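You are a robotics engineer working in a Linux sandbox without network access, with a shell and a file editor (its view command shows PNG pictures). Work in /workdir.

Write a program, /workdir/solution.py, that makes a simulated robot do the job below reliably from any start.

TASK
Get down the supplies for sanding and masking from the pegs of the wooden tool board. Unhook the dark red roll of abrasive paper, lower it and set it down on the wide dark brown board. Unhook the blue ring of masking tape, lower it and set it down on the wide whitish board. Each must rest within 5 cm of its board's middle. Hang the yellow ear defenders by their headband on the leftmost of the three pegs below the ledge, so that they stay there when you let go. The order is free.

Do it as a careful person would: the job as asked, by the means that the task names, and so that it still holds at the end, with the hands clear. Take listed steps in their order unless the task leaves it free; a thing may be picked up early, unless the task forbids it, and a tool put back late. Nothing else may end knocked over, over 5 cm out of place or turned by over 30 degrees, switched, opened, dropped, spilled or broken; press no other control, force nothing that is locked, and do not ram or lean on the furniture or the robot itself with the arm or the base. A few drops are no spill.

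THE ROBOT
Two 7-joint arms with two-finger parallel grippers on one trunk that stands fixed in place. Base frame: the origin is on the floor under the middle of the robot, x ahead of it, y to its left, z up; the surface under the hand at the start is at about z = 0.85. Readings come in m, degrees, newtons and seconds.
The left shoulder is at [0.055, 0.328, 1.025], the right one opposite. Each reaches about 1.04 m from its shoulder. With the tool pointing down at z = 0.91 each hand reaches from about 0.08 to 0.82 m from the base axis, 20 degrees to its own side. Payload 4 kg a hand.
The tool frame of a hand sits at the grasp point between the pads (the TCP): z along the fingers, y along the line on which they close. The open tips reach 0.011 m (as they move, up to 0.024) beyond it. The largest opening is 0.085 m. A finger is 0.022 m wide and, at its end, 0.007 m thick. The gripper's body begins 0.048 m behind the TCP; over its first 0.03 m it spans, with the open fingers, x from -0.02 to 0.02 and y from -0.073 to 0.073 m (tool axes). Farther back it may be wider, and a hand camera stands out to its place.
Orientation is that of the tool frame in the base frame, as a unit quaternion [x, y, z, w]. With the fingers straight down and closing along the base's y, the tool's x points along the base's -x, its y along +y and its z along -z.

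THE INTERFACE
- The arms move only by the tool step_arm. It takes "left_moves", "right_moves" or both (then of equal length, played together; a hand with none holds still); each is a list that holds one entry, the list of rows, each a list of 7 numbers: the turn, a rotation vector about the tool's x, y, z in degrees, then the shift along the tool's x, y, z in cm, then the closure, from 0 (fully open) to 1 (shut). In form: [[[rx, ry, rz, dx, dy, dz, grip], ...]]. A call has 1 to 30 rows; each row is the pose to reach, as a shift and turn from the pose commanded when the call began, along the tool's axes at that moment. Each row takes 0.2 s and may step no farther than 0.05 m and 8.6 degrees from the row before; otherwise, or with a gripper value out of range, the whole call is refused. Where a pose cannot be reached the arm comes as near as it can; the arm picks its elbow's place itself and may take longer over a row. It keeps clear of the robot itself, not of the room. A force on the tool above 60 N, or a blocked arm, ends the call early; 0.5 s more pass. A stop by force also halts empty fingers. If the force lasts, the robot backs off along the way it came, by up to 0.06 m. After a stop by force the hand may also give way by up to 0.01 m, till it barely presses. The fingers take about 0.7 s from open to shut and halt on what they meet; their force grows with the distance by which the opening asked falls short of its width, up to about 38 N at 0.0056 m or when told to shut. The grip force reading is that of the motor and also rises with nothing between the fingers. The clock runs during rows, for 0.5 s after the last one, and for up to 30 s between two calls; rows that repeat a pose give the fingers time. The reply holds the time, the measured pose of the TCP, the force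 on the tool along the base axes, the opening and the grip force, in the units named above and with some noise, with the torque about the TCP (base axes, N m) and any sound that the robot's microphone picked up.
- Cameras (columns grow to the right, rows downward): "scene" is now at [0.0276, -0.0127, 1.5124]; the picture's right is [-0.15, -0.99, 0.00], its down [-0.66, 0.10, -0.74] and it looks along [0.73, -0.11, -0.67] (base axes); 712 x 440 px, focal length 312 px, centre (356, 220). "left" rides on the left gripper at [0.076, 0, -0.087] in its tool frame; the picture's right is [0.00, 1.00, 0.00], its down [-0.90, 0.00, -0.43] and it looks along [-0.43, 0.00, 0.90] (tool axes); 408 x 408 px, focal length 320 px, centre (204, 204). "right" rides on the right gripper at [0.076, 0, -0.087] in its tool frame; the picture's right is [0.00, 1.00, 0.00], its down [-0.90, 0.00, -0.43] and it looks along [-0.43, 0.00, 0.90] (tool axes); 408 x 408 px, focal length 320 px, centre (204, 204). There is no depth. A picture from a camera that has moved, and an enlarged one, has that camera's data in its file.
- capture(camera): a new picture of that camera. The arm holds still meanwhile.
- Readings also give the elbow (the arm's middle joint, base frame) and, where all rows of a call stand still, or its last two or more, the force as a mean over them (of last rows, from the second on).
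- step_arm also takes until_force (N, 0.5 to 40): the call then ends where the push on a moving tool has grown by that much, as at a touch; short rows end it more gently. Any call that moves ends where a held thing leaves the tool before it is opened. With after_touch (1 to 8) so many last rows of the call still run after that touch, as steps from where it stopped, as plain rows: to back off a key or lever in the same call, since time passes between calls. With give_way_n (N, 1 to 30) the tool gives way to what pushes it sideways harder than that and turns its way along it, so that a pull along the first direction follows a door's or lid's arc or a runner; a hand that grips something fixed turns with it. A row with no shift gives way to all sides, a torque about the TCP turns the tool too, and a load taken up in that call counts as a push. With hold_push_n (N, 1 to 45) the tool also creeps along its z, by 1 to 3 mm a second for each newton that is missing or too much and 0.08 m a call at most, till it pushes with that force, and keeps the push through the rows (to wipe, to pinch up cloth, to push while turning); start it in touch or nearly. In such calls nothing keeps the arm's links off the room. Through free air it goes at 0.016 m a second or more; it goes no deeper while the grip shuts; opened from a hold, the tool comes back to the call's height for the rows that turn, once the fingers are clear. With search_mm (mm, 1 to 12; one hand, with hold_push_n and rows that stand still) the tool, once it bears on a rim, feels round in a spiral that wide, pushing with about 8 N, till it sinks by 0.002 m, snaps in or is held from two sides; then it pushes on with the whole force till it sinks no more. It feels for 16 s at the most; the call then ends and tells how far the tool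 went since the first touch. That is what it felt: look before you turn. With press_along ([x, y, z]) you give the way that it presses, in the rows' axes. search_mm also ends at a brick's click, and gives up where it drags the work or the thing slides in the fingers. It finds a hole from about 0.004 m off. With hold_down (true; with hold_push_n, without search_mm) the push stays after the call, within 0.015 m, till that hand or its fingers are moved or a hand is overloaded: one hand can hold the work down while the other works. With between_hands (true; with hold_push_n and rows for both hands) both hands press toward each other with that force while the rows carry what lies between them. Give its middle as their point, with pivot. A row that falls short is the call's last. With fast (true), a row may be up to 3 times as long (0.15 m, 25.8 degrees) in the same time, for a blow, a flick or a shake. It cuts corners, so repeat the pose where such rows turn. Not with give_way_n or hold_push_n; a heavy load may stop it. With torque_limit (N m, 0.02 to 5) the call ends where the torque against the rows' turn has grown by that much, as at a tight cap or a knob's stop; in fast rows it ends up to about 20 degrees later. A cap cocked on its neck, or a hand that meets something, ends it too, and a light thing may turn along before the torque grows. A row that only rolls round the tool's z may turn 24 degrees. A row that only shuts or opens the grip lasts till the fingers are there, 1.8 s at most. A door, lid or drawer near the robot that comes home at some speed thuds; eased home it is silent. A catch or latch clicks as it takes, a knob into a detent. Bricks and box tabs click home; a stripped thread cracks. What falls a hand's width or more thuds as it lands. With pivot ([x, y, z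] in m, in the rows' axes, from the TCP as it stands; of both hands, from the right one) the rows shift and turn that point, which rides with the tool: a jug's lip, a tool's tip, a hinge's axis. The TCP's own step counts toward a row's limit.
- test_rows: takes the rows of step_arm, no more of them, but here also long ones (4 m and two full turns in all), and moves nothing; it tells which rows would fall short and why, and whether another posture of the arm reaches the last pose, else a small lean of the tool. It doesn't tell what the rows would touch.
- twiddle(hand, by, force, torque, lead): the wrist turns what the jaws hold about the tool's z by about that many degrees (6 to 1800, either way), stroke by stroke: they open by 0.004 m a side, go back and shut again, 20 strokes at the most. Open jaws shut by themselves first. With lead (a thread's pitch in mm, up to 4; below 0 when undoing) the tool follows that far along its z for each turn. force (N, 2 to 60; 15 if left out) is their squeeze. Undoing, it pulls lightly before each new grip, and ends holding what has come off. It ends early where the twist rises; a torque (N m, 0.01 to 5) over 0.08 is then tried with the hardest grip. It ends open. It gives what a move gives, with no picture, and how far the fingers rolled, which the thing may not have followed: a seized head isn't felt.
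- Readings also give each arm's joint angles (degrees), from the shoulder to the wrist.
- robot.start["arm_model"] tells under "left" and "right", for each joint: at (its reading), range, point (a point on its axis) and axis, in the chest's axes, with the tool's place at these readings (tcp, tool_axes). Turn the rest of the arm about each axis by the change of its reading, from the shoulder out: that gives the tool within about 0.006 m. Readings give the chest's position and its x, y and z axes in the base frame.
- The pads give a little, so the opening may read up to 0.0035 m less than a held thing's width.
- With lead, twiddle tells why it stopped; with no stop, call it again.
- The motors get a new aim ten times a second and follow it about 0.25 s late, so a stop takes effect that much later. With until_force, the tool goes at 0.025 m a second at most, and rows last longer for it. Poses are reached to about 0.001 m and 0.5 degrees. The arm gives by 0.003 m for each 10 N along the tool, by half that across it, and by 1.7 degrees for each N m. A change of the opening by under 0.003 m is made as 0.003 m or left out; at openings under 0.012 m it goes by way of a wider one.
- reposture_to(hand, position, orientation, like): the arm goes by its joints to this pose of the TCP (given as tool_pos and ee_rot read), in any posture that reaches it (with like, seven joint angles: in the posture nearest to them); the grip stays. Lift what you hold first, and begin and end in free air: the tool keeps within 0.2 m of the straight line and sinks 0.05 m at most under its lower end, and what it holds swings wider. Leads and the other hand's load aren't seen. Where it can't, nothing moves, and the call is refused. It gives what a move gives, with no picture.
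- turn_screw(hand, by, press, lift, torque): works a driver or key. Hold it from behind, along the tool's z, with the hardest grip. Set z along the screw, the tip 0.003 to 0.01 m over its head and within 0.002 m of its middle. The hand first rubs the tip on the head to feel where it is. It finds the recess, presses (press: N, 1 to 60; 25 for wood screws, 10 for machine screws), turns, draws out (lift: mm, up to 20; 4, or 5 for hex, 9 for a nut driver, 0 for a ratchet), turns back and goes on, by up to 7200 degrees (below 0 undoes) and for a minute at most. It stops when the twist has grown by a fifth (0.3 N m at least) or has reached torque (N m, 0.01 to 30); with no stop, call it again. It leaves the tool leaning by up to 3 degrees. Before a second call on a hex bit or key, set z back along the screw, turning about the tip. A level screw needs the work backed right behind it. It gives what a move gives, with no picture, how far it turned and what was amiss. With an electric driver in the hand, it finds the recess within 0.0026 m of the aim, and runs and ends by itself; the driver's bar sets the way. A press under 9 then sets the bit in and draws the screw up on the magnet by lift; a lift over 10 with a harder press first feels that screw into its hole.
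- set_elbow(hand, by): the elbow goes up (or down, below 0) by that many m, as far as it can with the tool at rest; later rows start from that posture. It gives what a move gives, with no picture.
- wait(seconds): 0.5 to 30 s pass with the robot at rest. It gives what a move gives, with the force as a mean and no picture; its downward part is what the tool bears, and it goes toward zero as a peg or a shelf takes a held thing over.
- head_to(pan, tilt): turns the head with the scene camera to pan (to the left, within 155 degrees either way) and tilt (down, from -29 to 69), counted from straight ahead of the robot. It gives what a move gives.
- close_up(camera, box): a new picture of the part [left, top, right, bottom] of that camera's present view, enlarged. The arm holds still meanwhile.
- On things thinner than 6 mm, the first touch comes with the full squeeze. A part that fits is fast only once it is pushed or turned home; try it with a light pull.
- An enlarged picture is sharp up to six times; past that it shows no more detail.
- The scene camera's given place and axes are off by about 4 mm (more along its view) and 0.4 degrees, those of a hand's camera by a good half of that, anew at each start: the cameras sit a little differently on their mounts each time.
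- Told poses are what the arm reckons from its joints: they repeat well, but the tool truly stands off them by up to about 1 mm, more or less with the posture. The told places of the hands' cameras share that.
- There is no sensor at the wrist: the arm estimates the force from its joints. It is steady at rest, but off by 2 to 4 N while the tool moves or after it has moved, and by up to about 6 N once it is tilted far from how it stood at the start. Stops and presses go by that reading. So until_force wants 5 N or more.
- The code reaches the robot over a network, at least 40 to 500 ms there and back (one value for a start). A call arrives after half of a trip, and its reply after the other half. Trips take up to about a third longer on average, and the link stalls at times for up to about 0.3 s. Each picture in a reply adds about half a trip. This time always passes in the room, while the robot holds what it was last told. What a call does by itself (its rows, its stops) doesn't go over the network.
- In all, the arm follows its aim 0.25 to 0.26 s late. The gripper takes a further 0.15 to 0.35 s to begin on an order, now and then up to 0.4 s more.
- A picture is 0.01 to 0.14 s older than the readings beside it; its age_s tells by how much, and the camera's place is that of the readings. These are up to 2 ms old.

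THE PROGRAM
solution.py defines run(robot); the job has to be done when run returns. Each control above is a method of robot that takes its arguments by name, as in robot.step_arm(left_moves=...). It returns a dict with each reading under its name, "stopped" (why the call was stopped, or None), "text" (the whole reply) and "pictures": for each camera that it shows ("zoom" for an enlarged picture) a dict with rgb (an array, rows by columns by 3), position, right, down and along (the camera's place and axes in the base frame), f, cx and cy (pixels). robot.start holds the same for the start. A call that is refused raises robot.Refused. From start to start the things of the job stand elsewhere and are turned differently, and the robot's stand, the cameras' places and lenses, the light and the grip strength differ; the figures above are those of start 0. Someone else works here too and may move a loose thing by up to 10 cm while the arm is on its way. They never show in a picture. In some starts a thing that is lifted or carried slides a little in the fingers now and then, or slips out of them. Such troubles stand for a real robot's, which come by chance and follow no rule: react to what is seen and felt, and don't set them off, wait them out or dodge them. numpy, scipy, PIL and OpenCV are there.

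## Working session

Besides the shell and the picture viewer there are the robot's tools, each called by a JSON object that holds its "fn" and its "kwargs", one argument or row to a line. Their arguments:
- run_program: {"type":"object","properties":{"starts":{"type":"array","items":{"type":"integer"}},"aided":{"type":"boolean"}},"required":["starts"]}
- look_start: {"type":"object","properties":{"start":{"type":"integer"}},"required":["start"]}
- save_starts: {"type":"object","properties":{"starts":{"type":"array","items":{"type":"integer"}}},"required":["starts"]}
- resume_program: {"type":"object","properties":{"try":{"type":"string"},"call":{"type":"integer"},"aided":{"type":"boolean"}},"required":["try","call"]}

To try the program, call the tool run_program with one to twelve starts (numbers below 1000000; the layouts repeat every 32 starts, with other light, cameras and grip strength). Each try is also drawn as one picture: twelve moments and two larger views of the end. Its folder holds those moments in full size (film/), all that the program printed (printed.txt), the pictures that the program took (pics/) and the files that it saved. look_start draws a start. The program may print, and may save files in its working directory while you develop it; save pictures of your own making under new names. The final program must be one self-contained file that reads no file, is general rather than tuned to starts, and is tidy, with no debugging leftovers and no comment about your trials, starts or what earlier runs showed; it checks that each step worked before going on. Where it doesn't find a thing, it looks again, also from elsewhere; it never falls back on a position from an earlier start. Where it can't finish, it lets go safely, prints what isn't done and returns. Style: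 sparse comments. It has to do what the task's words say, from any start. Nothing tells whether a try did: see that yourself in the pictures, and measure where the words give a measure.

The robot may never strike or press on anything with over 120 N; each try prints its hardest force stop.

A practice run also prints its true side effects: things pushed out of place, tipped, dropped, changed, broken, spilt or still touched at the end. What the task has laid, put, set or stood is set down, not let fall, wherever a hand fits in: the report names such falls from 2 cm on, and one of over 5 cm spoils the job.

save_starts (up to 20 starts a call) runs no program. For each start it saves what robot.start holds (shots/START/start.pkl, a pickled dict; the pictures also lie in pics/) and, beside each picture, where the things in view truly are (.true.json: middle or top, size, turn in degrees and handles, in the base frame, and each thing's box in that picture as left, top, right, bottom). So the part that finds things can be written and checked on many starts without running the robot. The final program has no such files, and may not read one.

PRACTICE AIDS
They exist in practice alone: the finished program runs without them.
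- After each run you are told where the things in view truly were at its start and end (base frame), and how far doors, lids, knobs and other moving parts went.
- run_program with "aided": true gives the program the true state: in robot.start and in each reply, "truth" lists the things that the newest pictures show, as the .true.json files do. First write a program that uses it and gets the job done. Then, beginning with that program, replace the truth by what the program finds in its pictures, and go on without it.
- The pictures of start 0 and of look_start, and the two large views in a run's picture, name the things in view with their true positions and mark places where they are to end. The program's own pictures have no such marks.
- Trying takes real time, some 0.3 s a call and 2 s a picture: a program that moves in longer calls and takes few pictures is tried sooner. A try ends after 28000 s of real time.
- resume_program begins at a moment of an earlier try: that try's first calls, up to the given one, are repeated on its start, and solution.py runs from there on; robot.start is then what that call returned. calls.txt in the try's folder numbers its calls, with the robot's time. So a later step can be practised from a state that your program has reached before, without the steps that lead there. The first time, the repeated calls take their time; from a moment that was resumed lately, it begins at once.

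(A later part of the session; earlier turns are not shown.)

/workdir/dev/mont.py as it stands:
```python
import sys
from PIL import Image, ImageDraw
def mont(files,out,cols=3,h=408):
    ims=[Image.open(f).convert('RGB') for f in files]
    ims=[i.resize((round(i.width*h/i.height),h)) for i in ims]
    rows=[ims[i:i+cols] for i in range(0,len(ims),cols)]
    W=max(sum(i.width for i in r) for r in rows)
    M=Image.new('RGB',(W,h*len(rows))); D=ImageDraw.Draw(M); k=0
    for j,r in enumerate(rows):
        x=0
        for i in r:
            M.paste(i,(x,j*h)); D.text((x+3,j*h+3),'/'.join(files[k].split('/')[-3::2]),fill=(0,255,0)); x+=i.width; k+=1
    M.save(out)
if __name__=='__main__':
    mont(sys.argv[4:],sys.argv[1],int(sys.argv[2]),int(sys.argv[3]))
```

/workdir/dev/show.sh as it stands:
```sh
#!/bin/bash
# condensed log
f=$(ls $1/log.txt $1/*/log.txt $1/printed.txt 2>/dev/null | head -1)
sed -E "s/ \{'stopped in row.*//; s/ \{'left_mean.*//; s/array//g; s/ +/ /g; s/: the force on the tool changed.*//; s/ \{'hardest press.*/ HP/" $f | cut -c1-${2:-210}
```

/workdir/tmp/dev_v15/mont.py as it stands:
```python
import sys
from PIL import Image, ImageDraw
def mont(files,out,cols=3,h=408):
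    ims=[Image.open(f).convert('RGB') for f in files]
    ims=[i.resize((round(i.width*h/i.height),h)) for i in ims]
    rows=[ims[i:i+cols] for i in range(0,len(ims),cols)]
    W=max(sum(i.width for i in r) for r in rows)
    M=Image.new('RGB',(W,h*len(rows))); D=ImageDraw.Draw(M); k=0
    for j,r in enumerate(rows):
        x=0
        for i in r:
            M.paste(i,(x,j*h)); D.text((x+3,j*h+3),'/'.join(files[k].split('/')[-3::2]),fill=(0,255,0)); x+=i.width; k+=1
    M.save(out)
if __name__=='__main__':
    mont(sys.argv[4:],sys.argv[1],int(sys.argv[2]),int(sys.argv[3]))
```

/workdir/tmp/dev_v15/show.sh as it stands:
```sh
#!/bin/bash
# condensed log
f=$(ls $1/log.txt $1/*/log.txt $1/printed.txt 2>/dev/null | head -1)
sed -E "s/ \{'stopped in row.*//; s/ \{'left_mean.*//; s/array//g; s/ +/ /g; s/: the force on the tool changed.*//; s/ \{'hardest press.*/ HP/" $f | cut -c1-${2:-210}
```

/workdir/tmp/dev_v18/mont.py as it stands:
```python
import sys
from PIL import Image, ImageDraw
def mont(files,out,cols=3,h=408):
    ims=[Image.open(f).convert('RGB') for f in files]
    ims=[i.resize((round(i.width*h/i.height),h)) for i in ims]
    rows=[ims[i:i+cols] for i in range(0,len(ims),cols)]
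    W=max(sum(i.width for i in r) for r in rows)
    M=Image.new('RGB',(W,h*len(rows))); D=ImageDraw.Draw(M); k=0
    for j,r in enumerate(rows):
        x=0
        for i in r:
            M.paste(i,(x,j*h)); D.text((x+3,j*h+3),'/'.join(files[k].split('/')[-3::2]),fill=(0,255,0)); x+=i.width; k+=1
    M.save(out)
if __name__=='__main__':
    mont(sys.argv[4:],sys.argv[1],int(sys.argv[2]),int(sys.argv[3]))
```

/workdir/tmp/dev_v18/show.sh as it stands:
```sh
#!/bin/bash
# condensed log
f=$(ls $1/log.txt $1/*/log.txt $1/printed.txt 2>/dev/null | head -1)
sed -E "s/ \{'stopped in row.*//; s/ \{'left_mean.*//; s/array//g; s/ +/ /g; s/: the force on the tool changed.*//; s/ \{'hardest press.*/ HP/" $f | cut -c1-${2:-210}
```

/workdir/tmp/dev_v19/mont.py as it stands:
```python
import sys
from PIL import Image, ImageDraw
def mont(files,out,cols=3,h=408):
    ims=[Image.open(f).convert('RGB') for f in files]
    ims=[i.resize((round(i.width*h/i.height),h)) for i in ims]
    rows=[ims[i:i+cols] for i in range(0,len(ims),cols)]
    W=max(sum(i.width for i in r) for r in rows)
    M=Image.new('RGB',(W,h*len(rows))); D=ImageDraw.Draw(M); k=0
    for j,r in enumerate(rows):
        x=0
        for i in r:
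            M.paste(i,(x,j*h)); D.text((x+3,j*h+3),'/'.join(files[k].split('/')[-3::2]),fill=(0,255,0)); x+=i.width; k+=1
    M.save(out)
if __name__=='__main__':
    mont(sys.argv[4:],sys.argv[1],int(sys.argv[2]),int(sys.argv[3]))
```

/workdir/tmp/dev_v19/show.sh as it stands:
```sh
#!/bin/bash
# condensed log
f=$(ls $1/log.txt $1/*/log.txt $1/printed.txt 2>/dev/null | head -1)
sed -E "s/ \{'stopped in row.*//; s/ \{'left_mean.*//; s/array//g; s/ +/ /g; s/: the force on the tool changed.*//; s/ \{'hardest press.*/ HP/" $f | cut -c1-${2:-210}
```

```bash
cd /workdir && cat dev/60_body.py dev/30_ear.py
```

```text
# ---------------------------------------------------------------- moving

# Balls (x, y, z, radius) in the tool frame that cover fingers, gripper, camera and wrist.
HAND_BALLS = np.array([[0, 0.03, 0, 0.025], [0, -0.03, 0, 0.025], [0, 0.045, -0.055, 0.03], [0, -0.045, -0.055, 0.03],
                       [0.076, 0, -0.09, 0.025], [0, 0, -0.11, 0.05], [0.04, 0, -0.16, 0.06], [0, 0, -0.22, 0.05]])


class Body:
    """The robot's controls, with paths that keep clear of the room."""

    def __init__(self, robot):
        self.robot = robot
        self.now = robot.start
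        chest = np.array(robot.start['chest position'])
        self.arms = {h: Arm(robot.start['arm_model'][h], chest) for h in HANDS}
        self.casts = {camera: colour_cast(picture) for camera, picture in robot.start['pictures'].items()}
        self.closure = dict.fromkeys(HANDS, 0.0)
        self.load = dict.fromkeys(HANDS)
        self.peg = None

    def call(self, control, **args):
        reply = getattr(self.robot, control)(**args)
        if 'left_tool_pos' in reply:
            self.now = reply
        return reply

    def pose(self, hand):
        return np.array(self.now[hand + '_tool_pos']), Rot.from_quat(self.now[hand + '_ee_rot']).as_matrix()

    def joints(self, hand):
        return np.array(self.now[hand + '_joint angles'], float)

    def width(self, hand):
        return self.now[hand + '_gripper_width']

    def balls(self, hand, q, load=True):
        """Centres (postures, balls, 3) and radii of balls that cover the arm and what it holds."""
        arm = self.arms[hand]
        elbow, wrist, tcp, R = arm.forward(q)
        t = np.linspace(0, 1, 5)[:, None]
        upper = arm.shoulder + (elbow - arm.shoulder)[:, None] * t[:-1]
        fore = elbow[:, None] + (wrist - elbow)[:, None] * t
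        tool = HAND_BALLS if self.load[hand] is None or not load else np.vstack([HAND_BALLS, self.load[hand]])
        centres = np.concatenate([upper, fore, tcp[:, None] + tool[:, :3] @ np.swapaxes(R, 1, 2)], 1)
        return centres, np.concatenate([[0.07] * 5, [0.06] * 4, tool[:, 3]])

    def clearance(self, hand, q):
        """Least distance of each posture from the bench with its things, the tool board and the other arm."""
        centres, radii = self.balls(hand, q)
        x, y, z = np.moveaxis(centres, -1, 0)
        gaps = [np.maximum(z - BENCH - 0.07, 0.16 - x)]
        if self.peg is not None:
            ahead, left, up = np.moveaxis(centres - self.peg, -1, 0)
            gaps += [-0.03 - ahead,
                     np.maximum(-0.1 - ahead, z - BENCH - 0.2),
                     np.maximum(-0.42 - ahead, 0.33 - left),
                     np.max([-0.3 - ahead, 0.85 + left, z - BENCH - 0.25], 0)]
        other = HANDS[1 - HANDS.index(hand)]
        others, sizes = self.balls(other, self.joints(other))
        gaps.append((np.linalg.norm(centres[:, :, None] - others[0], axis=-1) - sizes).min(-1))
        return (np.min(gaps, 0) - radii)[:, 1:].min(1)

    def passable(self, hand, a, b):
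        """Whether the straight joint path is clear, or at least never tighter than at its ends."""
        gaps = self.clearance(hand, np.linspace(a, b, 25))
        ramp = np.minimum(np.linspace(gaps[0], gaps[0] + 0.08, 25), np.linspace(gaps[-1] + 0.08, gaps[-1], 25))
        return bool((gaps >= np.minimum(ramp, 0.025) - 0.01).all())

    def best_postures(self, hand, p, R, after):
        arm = self.arms[hand]
        q = arm.postures(p, R)
        if not len(q):
            return q
        gaps = self.clearance(hand, q)
        cost = arm.strain(q) + np.abs(q - after).max(1) / 150 + 30 * np.maximum(0.02 - gaps, 0)
        return q[[i for i in np.argsort(cost) if gaps[i] > -0.1][:8]]

    def route(self, hand, goals):
        """Postures that lead by clear joint paths to one of the goals, with as few stops as can be."""
        arm, start = self.arms[hand], self.joints(hand)
        for goal in goals:
            if self.passable(hand, start, goal):
                return [goal]
        chance = np.random.default_rng(0)
        for goal in goals:
            stops = start + (goal - start) * chance.random((800, 1))
            stops += chance.normal(size=(800, 7)) * chance.random((800, 1)) * [35, 25, 15, 35, 25, 35, 0]
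            stops = stops[((stops > arm.low + 5) & (stops < arm.high - 5)).all(1)]
            stops = stops[self.clearance(hand, stops) > 0.025]
            length = np.linalg.norm(stops - start, axis=1) + np.linalg.norm(stops - goal, axis=1)
            rise = np.maximum(arm.forward(stops)[2][:, 2] - BENCH - 0.45, 0)
            outward, inward = [], []
            for q in stops[np.argsort(length + 10 * arm.strain(stops) + 600 * rise)[:200]]:
                first, second = self.passable(hand, start, q), self.passable(hand, q, goal)
                if first and second:
                    return [q, goal]
                outward += [q] * first
                inward += [q] * second
            for a, b in product(outward[:15], inward[:15]):
                if self.passable(hand, a, b):
                    return [a, b, goal]
        raise Trouble(f'the {hand} arm finds no clear way')

    def go(self, hand, p, R):
        """Travel through free air along a clear path of the joints."""
        route = self.route(hand, self.best_postures(hand, p, R, self.joints(hand))[::2])
        _, _, ps, Rs = self.arms[hand].forward(np.array(route))
        ps[-1], Rs[-1] = p, R
        for stop in zip(ps, Rs, route):
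            if self.load[hand] is not None or not self.reposture(hand, *stop):
                self.sweep(hand, *stop)

    def reposture(self, hand, p, R, q):
        try:
            reply = self.call('reposture_to', hand=hand, position=p.tolist(),
                              orientation=Rot.from_matrix(R).as_quat().tolist(), like=q.tolist())
        except self.robot.Refused:
            log('refused', sys.exc_info()[1])  #D
            return False
        log('go', hand, p, 'q', np.round(q), 'got', np.round(self.joints(hand)), 't', reply['t'], reply['stopped'])  #D
        if reply['stopped']:
            raise Trouble(f'the {hand} arm was stopped on its way')
        return True

    def sweep(self, hand, p, R, q):
        """Lead the tool, gently at both ends, along the curve that it draws when the joints go straight to q."""
        share = np.linspace(0, 1, 400)[:, None]
        _, _, ps, Rs = self.arms[hand].forward(np.linspace(self.joints(hand), q, 400))
        p0, R0 = self.pose(hand)
        ps += (1 - share) * (p0 - ps[0]) + share * (p - ps[-1])
        first, last = (Rot.from_matrix(a @ b.T).as_rotvec() for a, b in ((R0, Rs[0]), (R, Rs[-1])))
        turns = Rot.from_rotvec((1 - share) * first + share * last) * Rot.from_matrix(Rs)
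        steps = np.maximum(np.linalg.norm(np.diff(ps, axis=0), axis=1) / 0.022,
                           np.degrees((turns[1:] * turns[:-1].inv()).magnitude()) / 3.8)
        done = np.append(0, np.cumsum(steps))
        t = np.linspace(0, 1, int(done[-1]) + 3)[1:]
        picks = np.minimum(np.searchsorted(done, done[-1] * t * t * (3 - 2 * t)), 399)
        stopped = self.play(hand, list(zip(ps[picks], turns[picks].as_matrix())))
        log('sweep q', np.round(q), 'got', np.round(self.joints(hand)))  #D
        if stopped:
            raise Trouble(f'the {hand} arm was stopped on its way')

    def slide(self, hand, p, R=None, step=0.02, touch=None):
        """Move along a straight line. Tells whether a touch or stop ended it."""
        p0, R0 = self.pose(hand)
        spin = np.zeros(3) if R is None else Rot.from_matrix(R0.T @ R).as_rotvec()
        n = int(np.ceil(max(np.linalg.norm(p - p0) / step, np.degrees(np.linalg.norm(spin)) / 4, 2)))
        return self.play(hand, [(p0 + (p - p0) * s, R0 @ Rot.from_rotvec(spin * s).as_matrix())
                                for s in np.arange(1, n + 1) / n], touch)

    def play(self, hand, path, touch=None):
        guard = {'until_force': touch} if touch else {}
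        for i in range(0, len(path), 30):
            p0, R0 = self.pose(hand)
            rows = [[*Rot.from_matrix(R0.T @ R).as_rotvec(degrees=True).tolist(), *(100 * (p - p0) @ R0).tolist(),
                     self.closure[hand]] for p, R in path[i:i + 30]]
            reply = self.call('step_arm', **{hand + '_moves': [rows]}, **guard)
            log('play', hand, len(rows), path[i:i + 30][-1][0], 'at', self.pose(hand)[0], 'F', reply[hand + '_force'], 'w', self.width(hand), 't', reply['t'], (reply['stopped'] or '')[:110], {k: v for k, v in reply.items() if k not in self.robot.start and 'allow' not in k and k != 'truth'} or '')  #D
            self.check_load(hand, reply)
            if reply['stopped']:
                return True
            (p, R), (p1, R1) = path[i:i + 30][-1], self.pose(hand)
            if np.linalg.norm(p1 - p) > 0.02 or Rot.from_matrix(R1.T @ R).magnitude() > 0.12:
                raise Trouble(f'the {hand} arm falls short')
        return False

    def reach(self, hand, p, R):
        p0, R0 = self.pose(hand)
        if np.linalg.norm(p - p0) > 0.13 or Rot.from_matrix(R0.T @ R).magnitude() > 0.5:
            self.go(hand, p, R)
        elif self.slide(hand, p, R):
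            raise Trouble(f'the {hand} arm was stopped on its way')

    def feel(self, hand, p, R, force, slack):
        """Move slowly to p or to a touch, and tell how far short the tool ends. An early touch is tried again."""
        for again in range(3):
            before = self.pose(hand)[0]
            stopped = self.slide(hand, p, R, step=0.004, touch=force)
            short = np.linalg.norm(self.pose(hand)[0] - p) if stopped else 0.0
            if short < slack or again and np.linalg.norm(self.pose(hand)[0] - before) < 0.005:
                break
        return short

    def grip(self, hand, opening):
        self.closure[hand] = float(np.clip(1 - opening / 0.085, 0, 1))
        reply = self.call('step_arm', **{hand + '_moves': [[[0] * 6 + [self.closure[hand]]] * 3]})
        log('grip', hand, opening, self.width(hand), reply[hand + '_finger_force'], reply[hand + '_force'], reply['stopped'])  #D
        return self.width(hand)

    def check_load(self, hand, reply):
        if self.load[hand] is not None and (self.width(hand) < 0.0015 or 'left the' in (reply['stopped'] or '')):
            self.load[hand] = None
            raise Trouble('it slipped out of the fingers')

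    def park(self, hand):
        p = self.arms[hand].shoulder * [0, 1.35, 0] + [0.27, 0, BENCH + 0.33]
        if np.linalg.norm(self.pose(hand)[0] - p) > 0.02:
            self.go(hand, p, frame(-Z, -Y))

    def look(self, camera, box=None):
        """A new view, with the robot's own parts marked as hiding what lies behind them."""
        if box is None:
            picture = self.call('capture', camera=camera)['pictures'][camera]
        else:
            picture = self.call('close_up', camera=camera, box=box)['pictures']['zoom']
        view = View(picture, self.casts[camera])
        view.camera = camera
        if camera in HANDS:
            p, R = self.pose(camera)
            parts = [p + block @ R.T for block in finger_blocks(self.width(camera))]
        else:
            parts = [part for hand in HANDS for part in self.arm_blocks(hand)]
        for part in parts:
            part = part[view.depth(part) > 0.005]
            if len(part) > 3:
                view.paint(view.hidden, part)
        return view

    def arm_blocks(self, hand):
        (centres,), radii = self.balls(hand, self.joints(hand), load=False)
        ball = np.array([unit(d) for d in product((-1, 0, 1), repeat=3) if any(d)])
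        points = centres[:, None] + ball * radii[:, None, None] * 1.15
        return [np.vstack([points[i], points[i + 1 if i < 8 else 14]]) for i in range(len(points))]

    def zoom(self, view, point, radius):
        """The scene camera's enlarged view of a place, or None where that is outside its picture."""
        middle, half = view.project(point), max(radius * view.f / view.depth(point), 37)
        size = np.array(view.shape[::-1])
        if (middle < 0).any() or (middle > size).any():
            return None
        box = np.clip([middle - half, middle + half], 0, size)
        return self.look('scene', np.round(box).astype(int).ravel().tolist())
# ---------------------------------------------------------------- ear defenders

# Their own frame: origin in the middle of the headband's arc, y toward its crown, z across the band.
BAND_RADIUS, BAND_HALF_WIDTH, CUP_DROP = 0.054, 0.016, 0.0835
HOOK_DEPTH = 0.033
DEFENDER_BALLS = np.array([[0.03, -CUP_DROP, 0, 0.052], [-0.03, -CUP_DROP, 0, 0.052], [0, 0.02, 0, 0.045]])


def band_point(degrees, radius=BAND_RADIUS):
    return radius * np.array([np.sin(np.radians(degrees)), np.cos(np.radians(degrees)), 0])


def defender_pieces():
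    """Convex pieces as (points, label): 1 is black, 2 is yellow."""
    def section(degrees):
        half = BAND_HALF_WIDTH * min(1, (142 - abs(degrees)) / 55)
        return [band_point(degrees, BAND_RADIUS + r) + Z * z for r in (-0.0025, 0.0025) for z in (-half, half)]

    def cup(*slices):
        return np.vstack([circle(np.zeros(3), X, size, 16) * [1, 0.05, 0.041] + [x, -CUP_DROP, 0]
                          for x, size in slices])

    steps = np.linspace(-112, 112, 13)
    pieces = [(np.array(section(a) + section(b)), 1) for a, b in zip(steps, steps[1:])]
    for side in ([1, 1, 1], [-1, 1, 1]):
        pieces.append((cup((0.0135, 0.9), (0.018, 0.97), (0.0275, 0.97)) * side, 1))
        pieces.append((cup((0.0275, 1), (0.035, 1), (0.051, 0.875), (0.059, 0.59)) * side, 2))
    return pieces


DEFENDERS = defender_pieces()
DEFENDER_POINTS = np.vstack([points for points, _ in DEFENDERS])


def lying(x, y, yaw, side=0):
    """Their pose on the bench: flat on both cups and the band's edge, or (side 1 or -1) on the back of one cup."""
    if side:
        return np.array([x, y, BENCH + 0.064]), turn(Z, yaw) @ turn(Y, -90 * side)
    return np.array([x, y, BENCH + 0.026]), turn(Z, yaw) @ turn(X, -10.5)


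def side_of(pose):
    return round(0.7 * pose[1][2, 0])


def swung(pose, yaw):
    """Their pose turned about the upright through their middle."""
    middle = pose[0] - pose[1][:, 1] * CUP_DROP / 2
    return middle + turn(Z, yaw) @ (pose[0] - middle), turn(Z, yaw) @ pose[1]


def tipped(pose):
    """A pose in the same place, with one cup on the bench, from which they settle flat."""
    origin, axes = pose[0], frame(Z, pose[1][:, 1]) @ turn(Y, -35)
    return origin + Z * (BENCH - lowest((origin, axes))), axes


def hanging(peg):
    """Their pose on the peg with this tip, the cups held a little away from the wall."""
    axes = turn(Y, 8) @ frame(-X, Z)
    return peg - axes[:, 2] * HOOK_DEPTH - axes[:, 1] * (BAND_RADIUS - 0.004 - PEG_RADIUS), axes


def hanging_askew(peg, pitch, yaw, drawn):
    """A pose on the peg, turned about the crown and drawn off the wall, and how far the crown is behind the tip."""
    origin, axes = hanging(peg)
    crown, spin = origin + axes @ band_point(0), turn(Z, yaw) @ turn(Y, -pitch)
    origin, turned = crown + spin @ (origin - crown), spin @ axes
    drawn = max(origin[0] + (DEFENDER_POINTS @ turned[0]).max() + 0.006 - peg[0] - PEG_LENGTH, drawn)
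    return (origin + axes[:, 2] * drawn, turned), HOOK_DEPTH - drawn


def nudged(pose, x):
    return pose[0] + x[:3], Rot.from_rotvec(x[3:]).as_matrix() @ pose[1]


def draw_defenders(view, origin, axes):
    image = np.zeros(view.shape, np.uint8)
    placed = [(origin + points @ axes.T, label) for points, label in DEFENDERS]
    for points, label in sorted(placed, key=lambda piece: -np.linalg.norm(piece[0].mean(0) - view.origin)):
        if view.depth(points).min() > 0.01:
            view.paint(image, points, label)
    return image


def colour_areas(view, pose, near):
    """Square centimetres of their black and of their yellow parts that show that colour, less those that don't."""
    image = draw_defenders(view, *pose)
    x, y, w, h = cv2.boundingRect(image)
    box = np.s_[y:y + h, x:x + w]
    agree = [colour[box][image[box] == label].sum() for label, colour in ((1, view.black), (2, view.yellow))]
    return np.array(agree) * (100 * view.depth(near) / view.f) ** 2


def defenders_score(views, pose, near):
    return np.mean([colour_areas(view, pose, near) @ [2, 1] for view in views])


def defenders_match(view, pose):
    """Share of their visible black parts, or of the yellow ones if less, that has the right colour."""
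    image = draw_defenders(view, *pose) * (1 - view.hidden)
    black, yellow = image == 1, image == 2
    share = (view.black[black] > -0.5).sum() / max(black.sum(), 100)
    return min(share, (view.yellow[yellow] > -0.5).mean()) if yellow.sum() > 0.5 * black.sum() + 1 else share


def fit_lying(views, pose):
    origin, axes = pose
    start = np.array([*origin[:2], np.degrees(np.arctan2(-axes[0, 1], axes[1, 1]))])
    rest = partial(lying, side=side_of(pose))
    return rest(*start + climb(lambda d: defenders_score(views, rest(*start + d), origin), [0.008, 0.008, 6], 2))


def lowest(pose):
    return pose[0][2] + (DEFENDER_POINTS @ pose[1][2]).min()


def fit_loose(views, pose, on_bench):
    steps = np.array([0.008] * 3 + [0.15] * 3)

    def score(d):
        new = nudged(pose, d)
        afloat = max(abs(lowest(new) - BENCH - 0.015) - 0.015, 0) if on_bench else 0
        return defenders_score(views, new, pose[0]) - 0.05 * ((d / steps) ** 2).sum() - 2000 * afloat

    return nudged(pose, climb(score, steps, 3))


def refit_defenders(views, pose):
    """At rest on the bare bench unless another pose is clearly the better one."""
    flat = fit_lying(views, pose)
    raised = flat[0] + 0.025 * unit(views[-1].origin - flat[0]), flat[1]
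    fits = [flat] + [fit_loose(views, start, True) for start in (pose, raised)]
    scores = [defenders_score(views, fit, pose[0]) for fit in fits]
    log('refit', len(views), np.round(scores, 1), [round(min(defenders_match(v, fit) for v in views), 2) for fit in fits], [fit[0] for fit in fits])  #D
    scores[0] += 0.07 * abs(scores[0])
    return fits[np.argmax(scores)]


def find_defenders(view, near=None):
    """Their pose on or just over the bench, or None."""
    def evidence(pose):
        areas = colour_areas(view, pose, pose[0])
        return min(areas @ [2, 1], 5 * areas.min())

    count, _, stats, middles = cv2.connectedComponentsWithStats(view.mask('yellow'))
    fits = []
    for i in 1 + np.argsort(-stats[1:count, cv2.CC_STAT_AREA])[:8]:
        cup = view.at_height(middles[i], BENCH + 0.05)
        area = stats[i, cv2.CC_STAT_AREA] * (view.depth(cup) / view.f) ** 2
        if 3e-4 < area < 0.012 and 0.16 < cup[0] < 1.05 and (near is None or np.linalg.norm(cup - near) < 0.3):
            for side, height, offsets, tries in ((0, 0.05, (-0.043, 0.043), 3), (1, 0.11, (0,), 1)):
                cup = view.at_height(middles[i], BENCH + height)
                guesses = [lying(*(cup + turn(Z, yaw) @ [offset, CUP_DROP, 0])[:2], yaw, side)
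                           for yaw in range(0, 360, 15) for offset in offsets]
                guesses.sort(key=lambda pose: -defenders_score([view], pose, cup))
                fits += [fit_lying([view], pose) for pose in guesses[:tries]]
    if not fits:
        return None
    pose = refit_defenders([view], max(fits, key=evidence))
    log('defenders', pose[0], pose[1][:, 1], pose[1][:, 2], round(defenders_match(view, pose), 2), colour_areas(view, pose, pose[0]), evidence(pose))  #D
    return pose if defenders_match(view, pose) > 0.55 and evidence(pose) > 40 else None


def track_defenders(views, pose):
    """Their pose from all these views together. Views from before they were moved are thrown out."""
    while True:
        seen = refit_defenders(views, pose)
        log('track', seen[0], seen[1][:, 1], seen[1][:, 2], [round(defenders_match(view, seen), 2) for view in views])  #D
        if min(defenders_match(view, seen) for view in views) > 0.68 and defenders_score(views, seen, seen[0]) > 30:
            return seen
        if len(views) == 1:
            return find_defenders(views[0], pose[0])
        del views[:-1]


def fit_held_band(view, tool, held):
    """Their pose in the tool frame after the band has slid or turned between the pads."""
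    pad = Z * 0.012

    def pose(x):
        spin = Rot.from_rotvec(x[2:]).as_matrix()
        return pad + spin @ (held[0] - pad) + [x[0], 0, x[1]], spin @ held[1]

    steps = np.array([0.004, 0.004, 0.08, 0.08, 0.08])
    best = pose(climb(lambda x: defenders_score([view], placed(tool, pose(x)), tool[0]) - 0.1 * ((x / steps) ** 2).sum(),
                      steps, 2))
    log('held', best[0], round(apart(best, held), 4), Rot.from_matrix(best[1] @ held[1].T).as_rotvec(degrees=True), round(defenders_match(view, placed(tool, best)), 2))  #D
    return best if defenders_match(view, placed(tool, best)) > 0.6 else held


def on_peg(view, peg):
    pose = fit_loose([view], hanging(peg), False)
    crown, wanted = (placed(p, (band_point(0), np.eye(3)))[0] for p in (pose, hanging(peg)))
    log('on_peg', crown - wanted, round(defenders_match(view, pose), 2), angle(pose[1][:, 1], Z))  #D
    return defenders_match(view, pose) > 0.55 and np.linalg.norm(crown - wanted) < 0.05


def band_grasp(degrees, lean):
    """Tool pose in their frame for a pinch on the band, beside its crown and with the camera on the crown's side."""
    radial = unit(band_point(degrees))
    axes = frame(-Z, radial * np.sign(degrees)) @ turn(Y, lean)
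    return radial * 0.052 + Z * 0.003 - axes[:, 2] * 0.0115, axes


def edge_grasp(lean, roll):
    """Tool pose in their frame for a pinch across both edges of the band, next to one cup."""
    axes = frame(-X, Z) @ turn(Y, lean) @ turn(Z, roll)
    return band_point(80) - axes[:, 2] * 0.005, axes
```

```bash
cd /workdir && python3 dev/t_h1.py 21 | tail -70; cat dev/t_h1.py; grep -n "aim" -A22 runs/025_start137/log.txt | tail -60 | cut -c1-230
```

```text
short 0.0123 024_start64   pitch  8 yaw -18 gap 0.011 fw 0.0010 0 1 n4 dF   1.3   0.5   4.3 z -0.0030 | crown -0.0103 0.0013
short 0.0124 023_start109  pitch  2 yaw  -6 gap 0.029 fw -0.0004 0 1 n4 dF   0.7  -0.5   0.9 z -0.0069 | crown 0.0059 -0.0024
short 0.0125 025_start78   pitch  2 yaw  -6 gap 0.019 fw -0.0006 0 1 n4 dF  -0.5  -1.0   2.3 z -0.0037 | crown 0.0045 0.0032
short 0.0132 021_start73   pitch  0 yaw   0 gap 0.025 fw 0.0002 0 1 n4 dF   1.8  -2.3   2.9 z -0.0094 | crown -0.0012 0.0060
short 0.0132 022_start82   pitch  0 yaw  -6 gap 0.022 fw 0.0004 0 1 n4 dF   0.9  -0.1   3.5 z -0.0061 | crown 0.0001 0.0059
short 0.0133 024_start112  pitch  0 yaw   0 gap 0.021 fw 0.0009 0 1 n4 dF   2.0  -0.5   1.5 z -0.0043 | crown 0.0017 -0.0002
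short 0.0135 021_start64   pitch  0 yaw  -6 gap 0.029 fw 0.0006 0 1 n4 dF  -1.5   0.2   2.9 z -0.0097 | crown 0.0029 0.0062
short 0.0135 022_start100  pitch  0 yaw   0 gap 0.016 fw 0.0012 0 1 n4 dF   1.4   1.4   4.5 z -0.0027 | crown 0.0018 0.0059
short 0.0138 022_start78   pitch  2 yaw   0 gap 0.026 fw 0.0000 0 1 n4 dF   0.2  -2.0   4.9 z -0.0086 | crown -0.0089 -0.0030
short 0.0139 021_start70   pitch  2 yaw  -6 gap 0.020 fw 0.0000 0 1 n4 dF  -1.7   0.7   4.0 z -0.0045 | crown 0.0057 -0.0003
short 0.0140 021_start72   pitch  0 yaw   6 gap 0.023 fw -0.0002 0 1 n4 dF  -1.5   1.4   3.2 z -0.0068 | crown 0.0007 -0.0042
short 0.0140 022_start96   pitch  2 yaw  -6 gap 0.015 fw 0.0042 1 1 n4 dF  -0.2   0.1   3.6 z -0.0076 | crown -0.0017 0.0057
short 0.0140 024_start130  pitch  2 yaw   0 gap 0.024 fw 0.0000 0 1 n4 dF  -0.2  -0.1   1.7 z -0.0039 | crown 0.0005 0.0015
short 0.0141 025_start134  pitch  0 yaw -12 gap 0.020 fw 0.0091 1 1 n4 dF   0.2   1.3   4.0 z -0.0044 | crown 0.0030 0.0039
short 0.0142 021_start71   pitch  0 yaw   0 gap 0.022 fw 0.0001 0 1 n4 dF   0.8  -0.5   2.6 z -0.0053 | crown -0.0000 0.0017
short 0.0142 024_start113  pitch  0 yaw   6 gap 0.019 fw 0.0061 1 1 n4 dF  -0.5   0.0   2.6 z -0.0072 | crown 0.0022 0.0048
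short 0.0143 024_start111  pitch  0 yaw   0 gap 0.024 fw 0.0009 0 1 n4 dF  -0.1   0.9   1.7 z -0.0045 | crown -0.0019 -0.0002
short 0.0144 024_start128  pitch  0 yaw  -6 gap 0.021 fw -0.0003 0 1 n4 dF   0.6   0.3   1.1 z -0.0043 | crown 0.0045 -0.0024
short 0.0145 025_start81   pitch  0 yaw   6 gap 0.017 fw -0.0005 0 1 n4 dF   0.9   0.4   1.9 z -0.0029 | crown -0.0005 -0.0031
short 0.0146 021_start65   pitch  0 yaw   0 gap 0.019 fw 0.0004 0 1 n4 dF  -0.8   0.2   1.4 z -0.0033 | crown -0.0032 0.0045
short 0.0147 024_start110  pitch  2 yaw   0 gap 0.028 fw 0.0006 0 1 n4 dF   0.1   1.2   3.1 z -0.0077 | crown 0.0020 0.0001
short 0.0148 025_start136  pitch  0 yaw   6 gap 0.025 fw 0.0002 0 1 n4 dF  -0.9   0.7   3.2 z -0.0080 | crown 0.0025 -0.0056
short 0.0149 023_start108  pitch  0 yaw   0 gap 0.029 fw 0.0005 0 1 n4 dF  -0.6   0.1   2.0 z -0.0050 | crown -0.0015 -0.0016
short 0.0150 024_start82   pitch  0 yaw  -6 gap 0.023 fw 0.0008 0 1 n4 dF   1.0  -0.2   3.5 z -0.0043 | crown -0.0022 0.0049
short 0.0150 025_start135  pitch  0 yaw  -6 gap 0.023 fw -0.0001 0 1 n4 dF   0.0   0.4   3.7 z -0.0052 | crown 0.0076 0.0057
short 0.0150 023_start102  pitch  0 yaw -12 gap 0.024 fw 0.0001 0 1 n4 dF  -0.7   0.3   3.3 z -0.0062 | crown -0.0036 0.0015
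short 0.0151 023_start98   pitch  0 yaw   0 gap 0.027 fw 0.0001 0 1 n4 dF  -0.1   0.6   2.5 z -0.0051 | crown -0.0031 -0.0053
short 0.0151 023_start99   pitch  0 yaw   6 gap 0.021 fw -0.0004 0 1 n4 dF  -1.8   1.2   3.7 z -0.0049 | crown 0.0058 -0.0041
short 0.0151 025_start139  pitch  2 yaw  -6 gap 0.025 fw 0.0041 1 1 n4 dF  -1.9   0.0   4.1 z -0.0080 | crown 0.0081 -0.0004
short 0.0152 025_start138  pitch  4 yaw  -6 gap 0.015 fw 0.0048 1 1 n4 dF  -0.3  -2.1   4.2 z -0.0088 | crown -0.0078 -0.0004
short 0.0153 024_start131  pitch  0 yaw   6 gap 0.022 fw 0.0005 0 1 n4 dF   0.1  -0.4   2.6 z -0.0047 | crown 0.0025 -0.0017
short 0.0153 024_start115  pitch  2 yaw  -6 gap 0.028 fw 0.0003 0 1 n4 dF  -2.1   0.4   3.4 z -0.0066 | crown 0.0027 -0.0015
short 0.0154 022_start79   pitch  0 yaw   0 gap 0.024 fw -0.0007 0 1 n4 dF  -1.4  -1.6   3.3 z -0.0052 | crown -0.0002 -0.0021
short 0.0155 022_start81   pitch  0 yaw   6 gap 0.025 fw 0.0001 0 1 n4 dF  -0.5  -0.4   1.4 z -0.0056 | crown -0.0075 -0.0097
short 0.0155 023_start97   pitch  0 yaw  -6 gap 0.025 fw -0.0002 0 1 n4 dF  -0.5   0.6   2.3 z -0.0069 | crown 0.0040 0.0015
short 0.0155 023_start105  pitch  0 yaw   0 gap 0.023 fw -0.0003 0 1 n4 dF   0.3  -0.1   3.5 z -0.0059 | crown -0.0004 0.0046
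short 0.0155 025_start140  pitch  6 yaw   0 gap 0.015 fw 0.0092 1 1 n4 dF  -0.7   0.8   2.0 z -0.0101 | crown -0.0198 0.0001
short 0.0155 025_start141  pitch  2 yaw  -6 gap 0.024 fw 0.0003 0 1 n4 dF  -0.3   0.6   3.4 z -0.0085 | crown 0.0064 -0.0035
short 0.0159 021_start68   pitch  2 yaw   6 gap 0.030 fw 0.0002 0 1 n4 dF  -1.5  -1.3  -0.1 z -0.0160 | crown 0.0019 -0.0007
short 0.0159 021_start75   pitch  0 yaw  -6 gap 0.027 fw -0.0008 0 1 n4 dF  -0.8   0.5   2.7 z -0.0047 | crown 0.0069 0.0023
short 0.0160 021_start74   pitch  2 yaw  -6 gap 0.016 fw 0.0066 1 1 n4 dF  -1.4  -0.2   1.8 z -0.0071 | crown 0.0000 0.0034
short 0.0160 022_start114  pitch  0 yaw  -6 gap 0.023 fw 0.0000 0 1 n4 dF   0.6  -0.7   3.1 z -0.0060 | crown 0.0043 -0.0018
short 0.0161 024_start129  pitch  2 yaw   0 gap 0.034 fw -0.0002 0 1 n4 dF  -0.3   2.2   0.9 z -0.0053 | crown -0.0018 -0.0012
short 0.0162 022_start99   pitch  0 yaw   6 gap 0.023 fw -0.0001 0 1 n4 dF   1.4  -0.6   2.6 z -0.0047 | crown 0.0039 -0.0033
short 0.0163 022_start77   pitch  0 yaw   0 gap 0.021 fw -0.0006 0 1 n4 dF   1.3   1.0   3.2 z -0.0048 | crown 0.0004 0.0025
short 0.0164 021_start66   pitch  2 yaw   0 gap 0.019 fw 0.0058 1 1 n4 dF  -1.3  -0.6   3.3 z -0.0034 | crown 0.0015 0.0073
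short 0.0165 022_start76   pitch  0 yaw   0 gap 0.022 fw -0.0004 0 1 n4 dF  -0.9   3.5   4.1 z -0.0051 | crown 0.0014 0.0014
short 0.0166 023_start101  pitch  0 yaw   0 gap 0.024 fw -0.0006 0 1 n4 dF   1.6   0.5   0.3 z -0.0043 | crown -0.0032 -0.0042
short 0.0166 023_start106  pitch  0 yaw  -6 gap 0.026 fw 0.0006 0 1 n4 dF  -0.6   0.4   3.5 z -0.0050 | crown 0.0080 0.0041
short 0.0166 024_start108  pitch  0 yaw   0 gap 0.026 fw 0.0003 0 1 n4 dF  -0.5  -0.1   3.0 z -0.0052 | crown 0.0023 -0.0029
short 0.0167 023_start107  pitch  0 yaw  -6 gap 0.025 fw -0.0002 0 1 n4 dF  -2.4   0.8   2.2 z -0.0051 | crown 0.0033 -0.0014
short 0.0171 025_start133  pitch  0 yaw   6 gap 0.024 fw 0.0002 0 1 n4 dF   0.4   0.3   2.5 z -0.0054 | crown 0.0021 0.0019
short 0.0171 022_start83   pitch  0 yaw  -6 gap 0.026 fw -0.0004 0 1 n4 dF  -0.6   0.9   2.0 z -0.0041 | crown 0.0021 -0.0030
short 0.0171 023_start103  pitch  0 yaw  -6 gap 0.029 fw 0.0009 0 1 n4 dF   0.1   0.4   1.4 z -0.0070 | crown 0.0104 0.0018
short 0.0172 021_start67   pitch  0 yaw   6 gap 0.025 fw -0.0006 0 1 n4 dF  -0.6  -0.5   2.1 z -0.0036 | crown 0.0035 0.0031
short 0.0172 021_start69   pitch  0 yaw   6 gap 0.027 fw -0.0002 0 1 n4 dF   0.0   1.9   1.5 z -0.0066 | crown 0.0037 0.0005
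short 0.0172 023_start104  pitch  0 yaw   6 gap 0.020 fw -0.0003 0 1 n4 dF   0.0   0.9   2.2 z -0.0035 | crown 0.0029 0.0031
short 0.0172 025_start132  pitch  0 yaw   6 gap 0.027 fw 0.0106 1 1 n4 dF  -0.2   0.4   3.2 z -0.0053 | crown -0.0026 0.0065
short 0.0179 022_start80   pitch  0 yaw   0 gap 0.022 fw 0.0030 1 1 n4 dF  -1.3   1.3   1.4 z -0.0031 | crown 0.0045 -0.0034
short 0.0215 025_start137  pitch  4 yaw  -6 gap 0.015 fw 0.0005 1 1 n4 dF  -3.9   0.0   0.1 z 0.0040 | crown 0.0736 -0.1191
import glob,re,subprocess,sys,numpy as np
def nums(s): return [float(x) for x in re.findall(r'-?\d+\.\d*(?:e-?\d+)?|-?\d+',s)]
R=[]
for run in sorted(glob.glob('runs/0[12]*_start*')):
    if int(run[5:8])<int(sys.argv[1]): continue
    L=subprocess.run(['dev/show.sh',run,'200'],capture_output=True,text=True).stdout.splitlines()
    I=[i for i,l in enumerate(L) if l.startswith('on_peg')]
    if not I: continue
    i=I[0]; A=[j for j in range(i) if L[j].startswith('aim')]
    if not A: continue
    a=A[-1]; aim=nums(L[a]); P=[l for l in L[a:i] if l.startswith('play')]
    g=next(j for j in range(a,i) if L[j].startswith('grip'))
    P=[nums(l.split(' w ')[0])[1:]+['stopped' in l] for l in L[a:g] if l.startswith('play')]
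    fw=P[1]; low=P[-1]; top=[p for p in P if p[2]>low[2]+.02][-1]
    tip=nums([l for l in L[:i] if l.startswith('tip')][-1])
    R.append((low[5]-low[2],run[5:],aim[1],aim[2],aim[4],fw[0]-fw[3],fw[9],low[9],len(P),*(np.array(low[6:9])-top[6:9]),low[5]-tip[2],nums(L[i])[0],nums(L[i])[1]))
for r in sorted(R): print('short %.4f %-13s pitch %2d yaw %3d gap %.3f fw %.4f %d %d n%d dF %5.1f %5.1f %5.1f z %.4f | crown %.4f %.4f'%r)
111:aim (-9.826580423080255, 4, -6, 0.033, 0.0146, 0.5)
112-play left 30 [0.7682 0.2756 1.2592] at [0.768  0.2772 1.2618] F [2.1, 3.9, -7.8] w 0.0116 t 190.2  
113-play left 4 [0.7709 0.2829 1.2726] at [0.7705 0.2829 1.2718] F [2.5, 3.6, -8.4] w 0.0116 t 191.7  
114-sweep q [ 19.  16.  15.  91. -56.  -6. 100.] got [31. 16. 31. 92. -4. -4. 45.]
115-held [-0.0015  0.0514  0.0255] 0.004 [0.7039 2.6575 0.6846] 0.99
116:aim (-8.67108041874621, 6, -6, 0.0304, 0.0144, 0.5)
117-play left 5 [0.8602 0.2823 1.2601] at [0.8604 0.282  1.2596] F [1.5, 4.2, -8.2] w 0.0112 t 193.7  
118-held [-0.0042  0.0519  0.023 ] 0.0079 [-3.0253 -2.3471  2.8278] 0.98
119:aim (-9.702482969321812, 4, -6, 0.033, 0.0146, 0.6)
120-play left 2 [0.8767 0.2825 1.2574] at [0.8761 0.2829 1.2581] F [3.5, 4.0, -9.5] w 0.0112 t 195.2  
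121-play left 18 [0.946  0.2825 1.2477] at [0.9455 0.2835 1.2494] F [1.4, 4.3, -5.7] w 0.0112 t 199.8 stopped in row 18 (left hand): the force on the tool changed by as much as was asked; the commanded pose now l {'stopped in row 
122-play left 2 [0.9425 0.2835 1.2498] at [0.9424 0.2824 1.2474] F [2.1, 3.3, -8.6] w 0.0112 t 201.1  
123-play left 9 [0.9425 0.2835 1.2138] at [0.9411 0.2826 1.2353] F [-1.8, 3.3, -8.5] w 0.0112 t 202.7 stopped in row 5 (left hand): the force on the tool changed by as much as was asked; the commanded pose now li {'stopped in row 
124-grip left 0.029199999999999997 0.0295 0.0 [1.5, 6.4, -8.8] None
125-play left 8 [0.8831 0.2843 1.2447] at [0.8828 0.2825 1.2462] F [1.6, 3.3, -8.5] w 0.03 t 206.7  
126-go left [0.7693 0.2504 1.1713] q [ 11.  27.  -0. 109. -15. -48.  10.] got [ 11.  27.   0. 110. -15. -48.  10.] t 209.8 None
127-grip left 0.085 0.0853 0.2 [1.8, 2.5, -8.2] None
128-on_peg [ 0.0736 -0.1191 -0.2029] 0.0 99.0850896283728
129-TROUBLE at t 211.9 ear defenders onto the leftmost peg they did not stay on the peg
130-go left [0.27   0.4454 1.18  ] q [-29. -10.  -0.  91.  -0.  99.  29.] got [-25. -10.   3.  91.   0.  99.  28.] t 223.2 None
131-refit 1 [225.1 235.9 240.2] [0.93, 0.96, 0.92] [array([0.6454, 0.566 , 0.914 ]), array([0.6437, 0.5679, 0.9143]), array([0.629 , 0.5594, 0.9299])]
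132-defenders [0.6454 0.566  0.914 ] [-0.0749  0.9972  0.    ] [-0.9972 -0.0749  0.    ] 0.93 [79.0542 66.9685] 225.07689300199706
133-plan 3.69 left [-0.9972 -0.0749  0.    ] [-0.0316  0.4214 -0.9063]
134-grip left 0.085 0.0853 0.1 [2.1, 1.0, -0.8] None
135-go left [0.8093 0.3054 1.2113] q [  3.  27.  -0. 100.  -5. -37.   4.] got [  2.  27.  -1. 100.  -6. -37.   5.] t 234.8 None
136-play left 6 [0.8093 0.1954 1.2113] at [0.8093 0.1959 1.21  ] F [-0.9, 4.6, -7.2] w 0.0853 t 237.7  
137-tip [0.9283 0.2504 1.2313] 0.16784027 was [0.9293 0.2504 1.2313]
138-play left 3 [0.7593 0.1959 1.21  ] at [0.7595 0.1952 1.2096] F [1.8, 4.3, -5.9] w 0.0853 t 239.2  
139-go left [0.8271 0.2104 1.1613] q [10. 30.  3. 70. -4. 24. 57.] got [10. 30.  2. 70. -3. 24. 56.] t 243.4 None
140-go left [0.6496 0.51   1.1077] q [-1. 44. 12. 35. 17. 99. 98.] got [-2. 44. 12. 35. 17. 99. 98.] t 248.1 None
141-refit 1 [112.  183.6 163.4] [0.96, 0.84, 0.86] [array([0.6434, 0.5657, 0.914 ]), array([0.6611, 0.5517, 0.9956]), array([0.6395, 0.5492, 0.9854])]
```

```bash
cd /workdir && cat dev/00_head.py dev/50_arm.py; ls runs/025_start137 runs/025_start137/pics | head -80
```

```text
"""Take the tape and the abrasive roll off their pegs, lay them on their boards, hang up the ear defenders."""
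from collections import Counter, namedtuple
from functools import cached_property, partial
from itertools import product

import cv2
import numpy as np
from scipy.optimize import least_squares, minimize
from scipy.spatial.transform import Rotation as Rot

X, Y, Z = np.eye(3)
BENCH = 0.85
HANDS = ('left', 'right')

Ring = namedtuple('Ring', 'name colour outer inner face width board')
Board = namedtuple('Board', 'name pale height')
Plan = namedtuple('Plan', 'hand pose grasp gap')
Cargo = namedtuple('Cargo', 'name balls resting refit')
TAPE = Ring('masking tape', 'blue', 0.056, 0.038, 0.041, 0.025, Board('whitish board', True, 0.020))
ROLL = Ring('abrasive roll', 'red', 0.0495, 0.025, 0.025, 0.036, Board('dark brown board', False, 0.022))
BOARD_SIZE = np.array([0.24, 0.11])
PEG_RADIUS = 0.005
PEG_LENGTH = 0.077
LEDGE_EDGE = np.array([-0.03, 0, 0.11])  # its lower front edge, from a peg's tip


class Trouble(Exception):
    """A step did not work out."""


def unit(v):
    v = np.asarray(v, float)
    return v / np.linalg.norm(v)


def frame(z, y):
    """Rotation matrix with the given z axis and a y axis as near to y as can be."""
    z = unit(z)
    y = unit(y - z * (z @ y))
    return np.column_stack([np.cross(y, z), y, z])


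def turn(axis, degrees):
    return Rot.from_rotvec(unit(axis) * np.radians(degrees)).as_matrix()


def angle(a, b):
    return np.degrees(np.arccos(np.clip(unit(a) @ unit(b), -1, 1)))


def placed(pose, local):
    """A pose (origin, axes) that is given in the frame of another."""
    return pose[0] + pose[1] @ local[0], pose[1] @ local[1]


def inverse(pose):
    return -pose[0] @ pose[1], pose[1].T


def apart(a, b):
    """Difference of two poses in metres, with a turn counted at 5 cm from the origin."""
    return np.linalg.norm(a[0] - b[0]) + 0.05 * Rot.from_matrix(a[1].T @ b[1]).magnitude()


def circle(centre, axis, radius, n=48):
    R = frame(axis, np.eye(3)[np.argmin(np.abs(axis))])
    t = np.linspace(0, 2 * np.pi, n, endpoint=False)
    return centre + radius * (np.outer(np.cos(t), R[:, 0]) + np.outer(np.sin(t), R[:, 1]))


def climb(score, steps, rounds=1):
    """The offset from zero, searched in units of the given steps, with the highest score."""
    steps, x = np.asarray(steps, float), np.zeros(len(steps))
    for size in 0.5 ** np.arange(rounds):
        simplex = x + size * np.vstack([np.zeros(len(x)), np.eye(len(x))])
        x = minimize(lambda v: -score(v * steps), x, method='Nelder-Mead',
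                     options={'initial_simplex': simplex, 'xatol': 0.03, 'fatol': 1e9, 'maxfev': 70 * len(x)}).x
    return x * steps


# ---------------------------------------------------------------- arms

def rot_z(a):
    c, s, o, i = np.cos(a), np.sin(a), np.zeros_like(a), np.ones_like(a)
    return np.moveaxis(np.array([[c, -s, o], [s, c, o], [o, o, i]]), (0, 1), (-2, -1))


def rot_y(a):
    c, s, o, i = np.cos(a), np.sin(a), np.zeros_like(a), np.ones_like(a)
    return np.moveaxis(np.array([[c, o, s], [o, i, o], [-s, o, c]]), (0, 1), (-2, -1))


def euler_zyz(R, flip):
    return (np.arctan2(flip * R[:, 1, 2], flip * R[:, 0, 2]), flip * np.arccos(np.clip(R[:, 2, 2], -1, 1)),
            np.arctan2(flip * R[:, 2, 1], -flip * R[:, 2, 0]))


class Arm:
    """Kinematics of one arm, worked out from the robot's own model of it."""

    def __init__(self, model, chest):
        points = np.array(model['point'] + [model['tcp']], float)
        axes = np.array(model['axis'], float)
        self.tool = np.array(model['tool_axes'], float).T
        for i, at in enumerate(model['at']):
            R = turn(axes[i], -at)
            points[i + 1:] = (points[i + 1:] - points[i]) @ R.T + points[i]
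            axes[i + 1:] = axes[i + 1:] @ R.T
            self.tool = R @ self.tool
        self.points = points + chest
        self.sign = np.sign([axes[i, 1 if i % 2 else 2] for i in range(7)])
        self.low, self.high = np.array(model['range'], float).T
        self.shoulder = np.array([*self.points[0, :2], self.points[1, 2]])
        self.upper, self.fore, self.hand = np.diff(self.points[[1, 3, 5, 7], 2])

    def forward(self, q):
        """Elbow, wrist, TCP and tool axes for each row of joint angles."""
        a = np.radians(np.atleast_2d(q)) * self.sign
        R, p, places = np.eye(3), self.points[0], []
        for i in range(7):
            R = R @ (rot_y if i % 2 else rot_z)(a[:, i])
            p = p + R @ (self.points[i + 1] - self.points[i])
            places.append(p)
        return places[2], places[4], places[6], R @ self.tool

    def postures(self, p, R):
        """Joint angles that reach a pose, for a sweep of elbow places."""
        line = p - self.hand * R[:, 2] - self.shoulder
        d = np.linalg.norm(line)
        if not 0.2 < d < self.upper + self.fore - 0.01:
            return np.zeros((0, 7))
        n = line / d
        up = unit(Z - n * n[2])
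        swivel = np.radians(np.arange(-70, 71, 5.0))
        along = (d * d + self.upper ** 2 - self.fore ** 2) / (2 * d)
        out = np.outer(np.cos(swivel), up) + np.outer(np.sin(swivel), np.cross(n, up))
        elbow = n * along + out * np.sqrt(self.upper ** 2 - along ** 2)
        u, f = elbow / self.upper, (line - elbow) / self.fore
        y = np.cross(u, f)
        y /= np.linalg.norm(y, axis=1, keepdims=True)
        upper = np.stack([np.cross(y, u), y, u], -1)
        bend = np.arccos(np.clip((u * f).sum(1), -1, 1))
        wrist = np.swapaxes(upper @ rot_y(bend), 1, 2) @ R @ self.tool.T
        q = np.degrees(np.concatenate([np.column_stack([*euler_zyz(upper, a), bend, *euler_zyz(wrist, b)])
                                       for a in (1, -1) for b in (1, -1)])) * self.sign
        return q[((q > self.low + 4) & (q < self.high - 4)).all(1)]

    def strain(self, q):
        """Low for an elbow-up posture far from the joints' ends and from a stretched arm."""
        room = np.minimum(q - self.low, self.high - q)
        return (((q / [110, 400, 55, 1e3, 90, 300, 200]) ** 2).sum(-1) + np.exp(-(room - 4) / 9).sum(-1) * 2
                + (np.maximum(60 - q[..., 3], 0) / 20) ** 2 + 0.4 * np.exp(-(q[..., 5] / 15) ** 2))

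    def effort(self, p, R):
        q = self.postures(p, R)
        return self.strain(q).min() if len(q) else np.inf


runs/025_start137:
calls.txt
film
film.png
log.txt
pics
printed.txt
solution.py

runs/025_start137/pics:
000_left.json
000_left.png
000_right.json
000_right.png
000_scene.json
000_scene.png
005_scene.json
005_scene.png
006_zoom.json
006_zoom.png
007_zoom.json
007_zoom.png
008_zoom.json
008_zoom.png
009_zoom.json
009_zoom.png
012_left.json
012_left.png
015_left.json
015_left.png
018_left.json
018_left.png
030_left.json
030_left.png
032_left.json
032_left.png
041_left.json
041_left.png
044_scene.json
044_scene.png
045_zoom.json
045_zoom.png
048_right.json
048_right.png
051_right.json
051_right.png
054_right.json
054_right.png
065_right.json
065_right.png
067_right.json
067_right.png
076_right.json
076_right.png
078_scene.json
078_scene.png
079_zoom.json
079_zoom.png
083_left.json
083_left.png
085_left.json
085_left.png
089_left.json
089_left.png
092_left.json
092_left.png
095_left.json
095_left.png
097_left.json
097_left.png
101_left.json
101_left.png
103_left.json
103_left.png
109_left.json
109_left.png
113_left.json
113_left.png
115_left.json
115_left.png
```

```bash
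cd /workdir && ls runs/025_start137/film runs/025_start137/pics | tail -60 | tr '\n' ' '; sed -n 105,130p runs/025_start137/calls.txt | cut -c1-160; python3 dev/mont.py tmp/m.png 4 400 runs/025_start137/pics/109_left.png runs/025_start137/pics/113_left.png runs/025_start137/pics/115_left.png runs/025_start137/pics/12[0-9]_left.png
```

```text
174_left.json 174_left.png 179_left.json 179_left.png 181_left.json 181_left.png 183_left.json 183_left.png 185_left.json 185_left.png 189_scene.json 189_scene.png 190_zoom.json 190_zoom.png 193_left.json 193_left.png 195_left.json 195_left.png 199_left.json 199_left.png 201_left.json 201_left.png 204_left.json 204_left.png 206_left.json 206_left.png 211_scene.json 211_scene.png 212_zoom.json 212_zoom.png 215_left.json 215_left.png 217_left.json 217_left.png 222_left.json 222_left.png 224_left.json 224_left.png 227_left.json 227_left.png 231_scene.json 231_scene.png 232_zoom.json 232_zoom.png 235_left.json 235_left.png 237_left.json 237_left.png 241_left.json 241_left.png 245_left.json 245_left.png 249_left.json 249_left.png 253_scene.json 253_scene.png 254_zoom.json 254_zoom.png 255_zoom.json 255_zoom.png 105 223.7 s close_up
106 226.4 s step_arm
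107 234.8 s reposture_to
108 235.0 s capture
109 237.7 s step_arm
110 237.8 s capture
111 239.2 s step_arm
112 243.4 s reposture_to
113 248.1 s reposture_to
114 248.2 s capture
115 252.6 s wait
116 257.8 s reposture_to
117 257.9 s capture
118 258.2 s close_up
119 260.9 s step_arm
120 268.7 s reposture_to
121 268.9 s capture
122 271.0 s step_arm
123 271.1 s capture
124 272.5 s step_arm
125 276.7 s reposture_to
126 281.4 s reposture_to
127 281.5 s capture
128 286.0 s wait
129 291.2 s reposture_to
130 291.3 s capture
```

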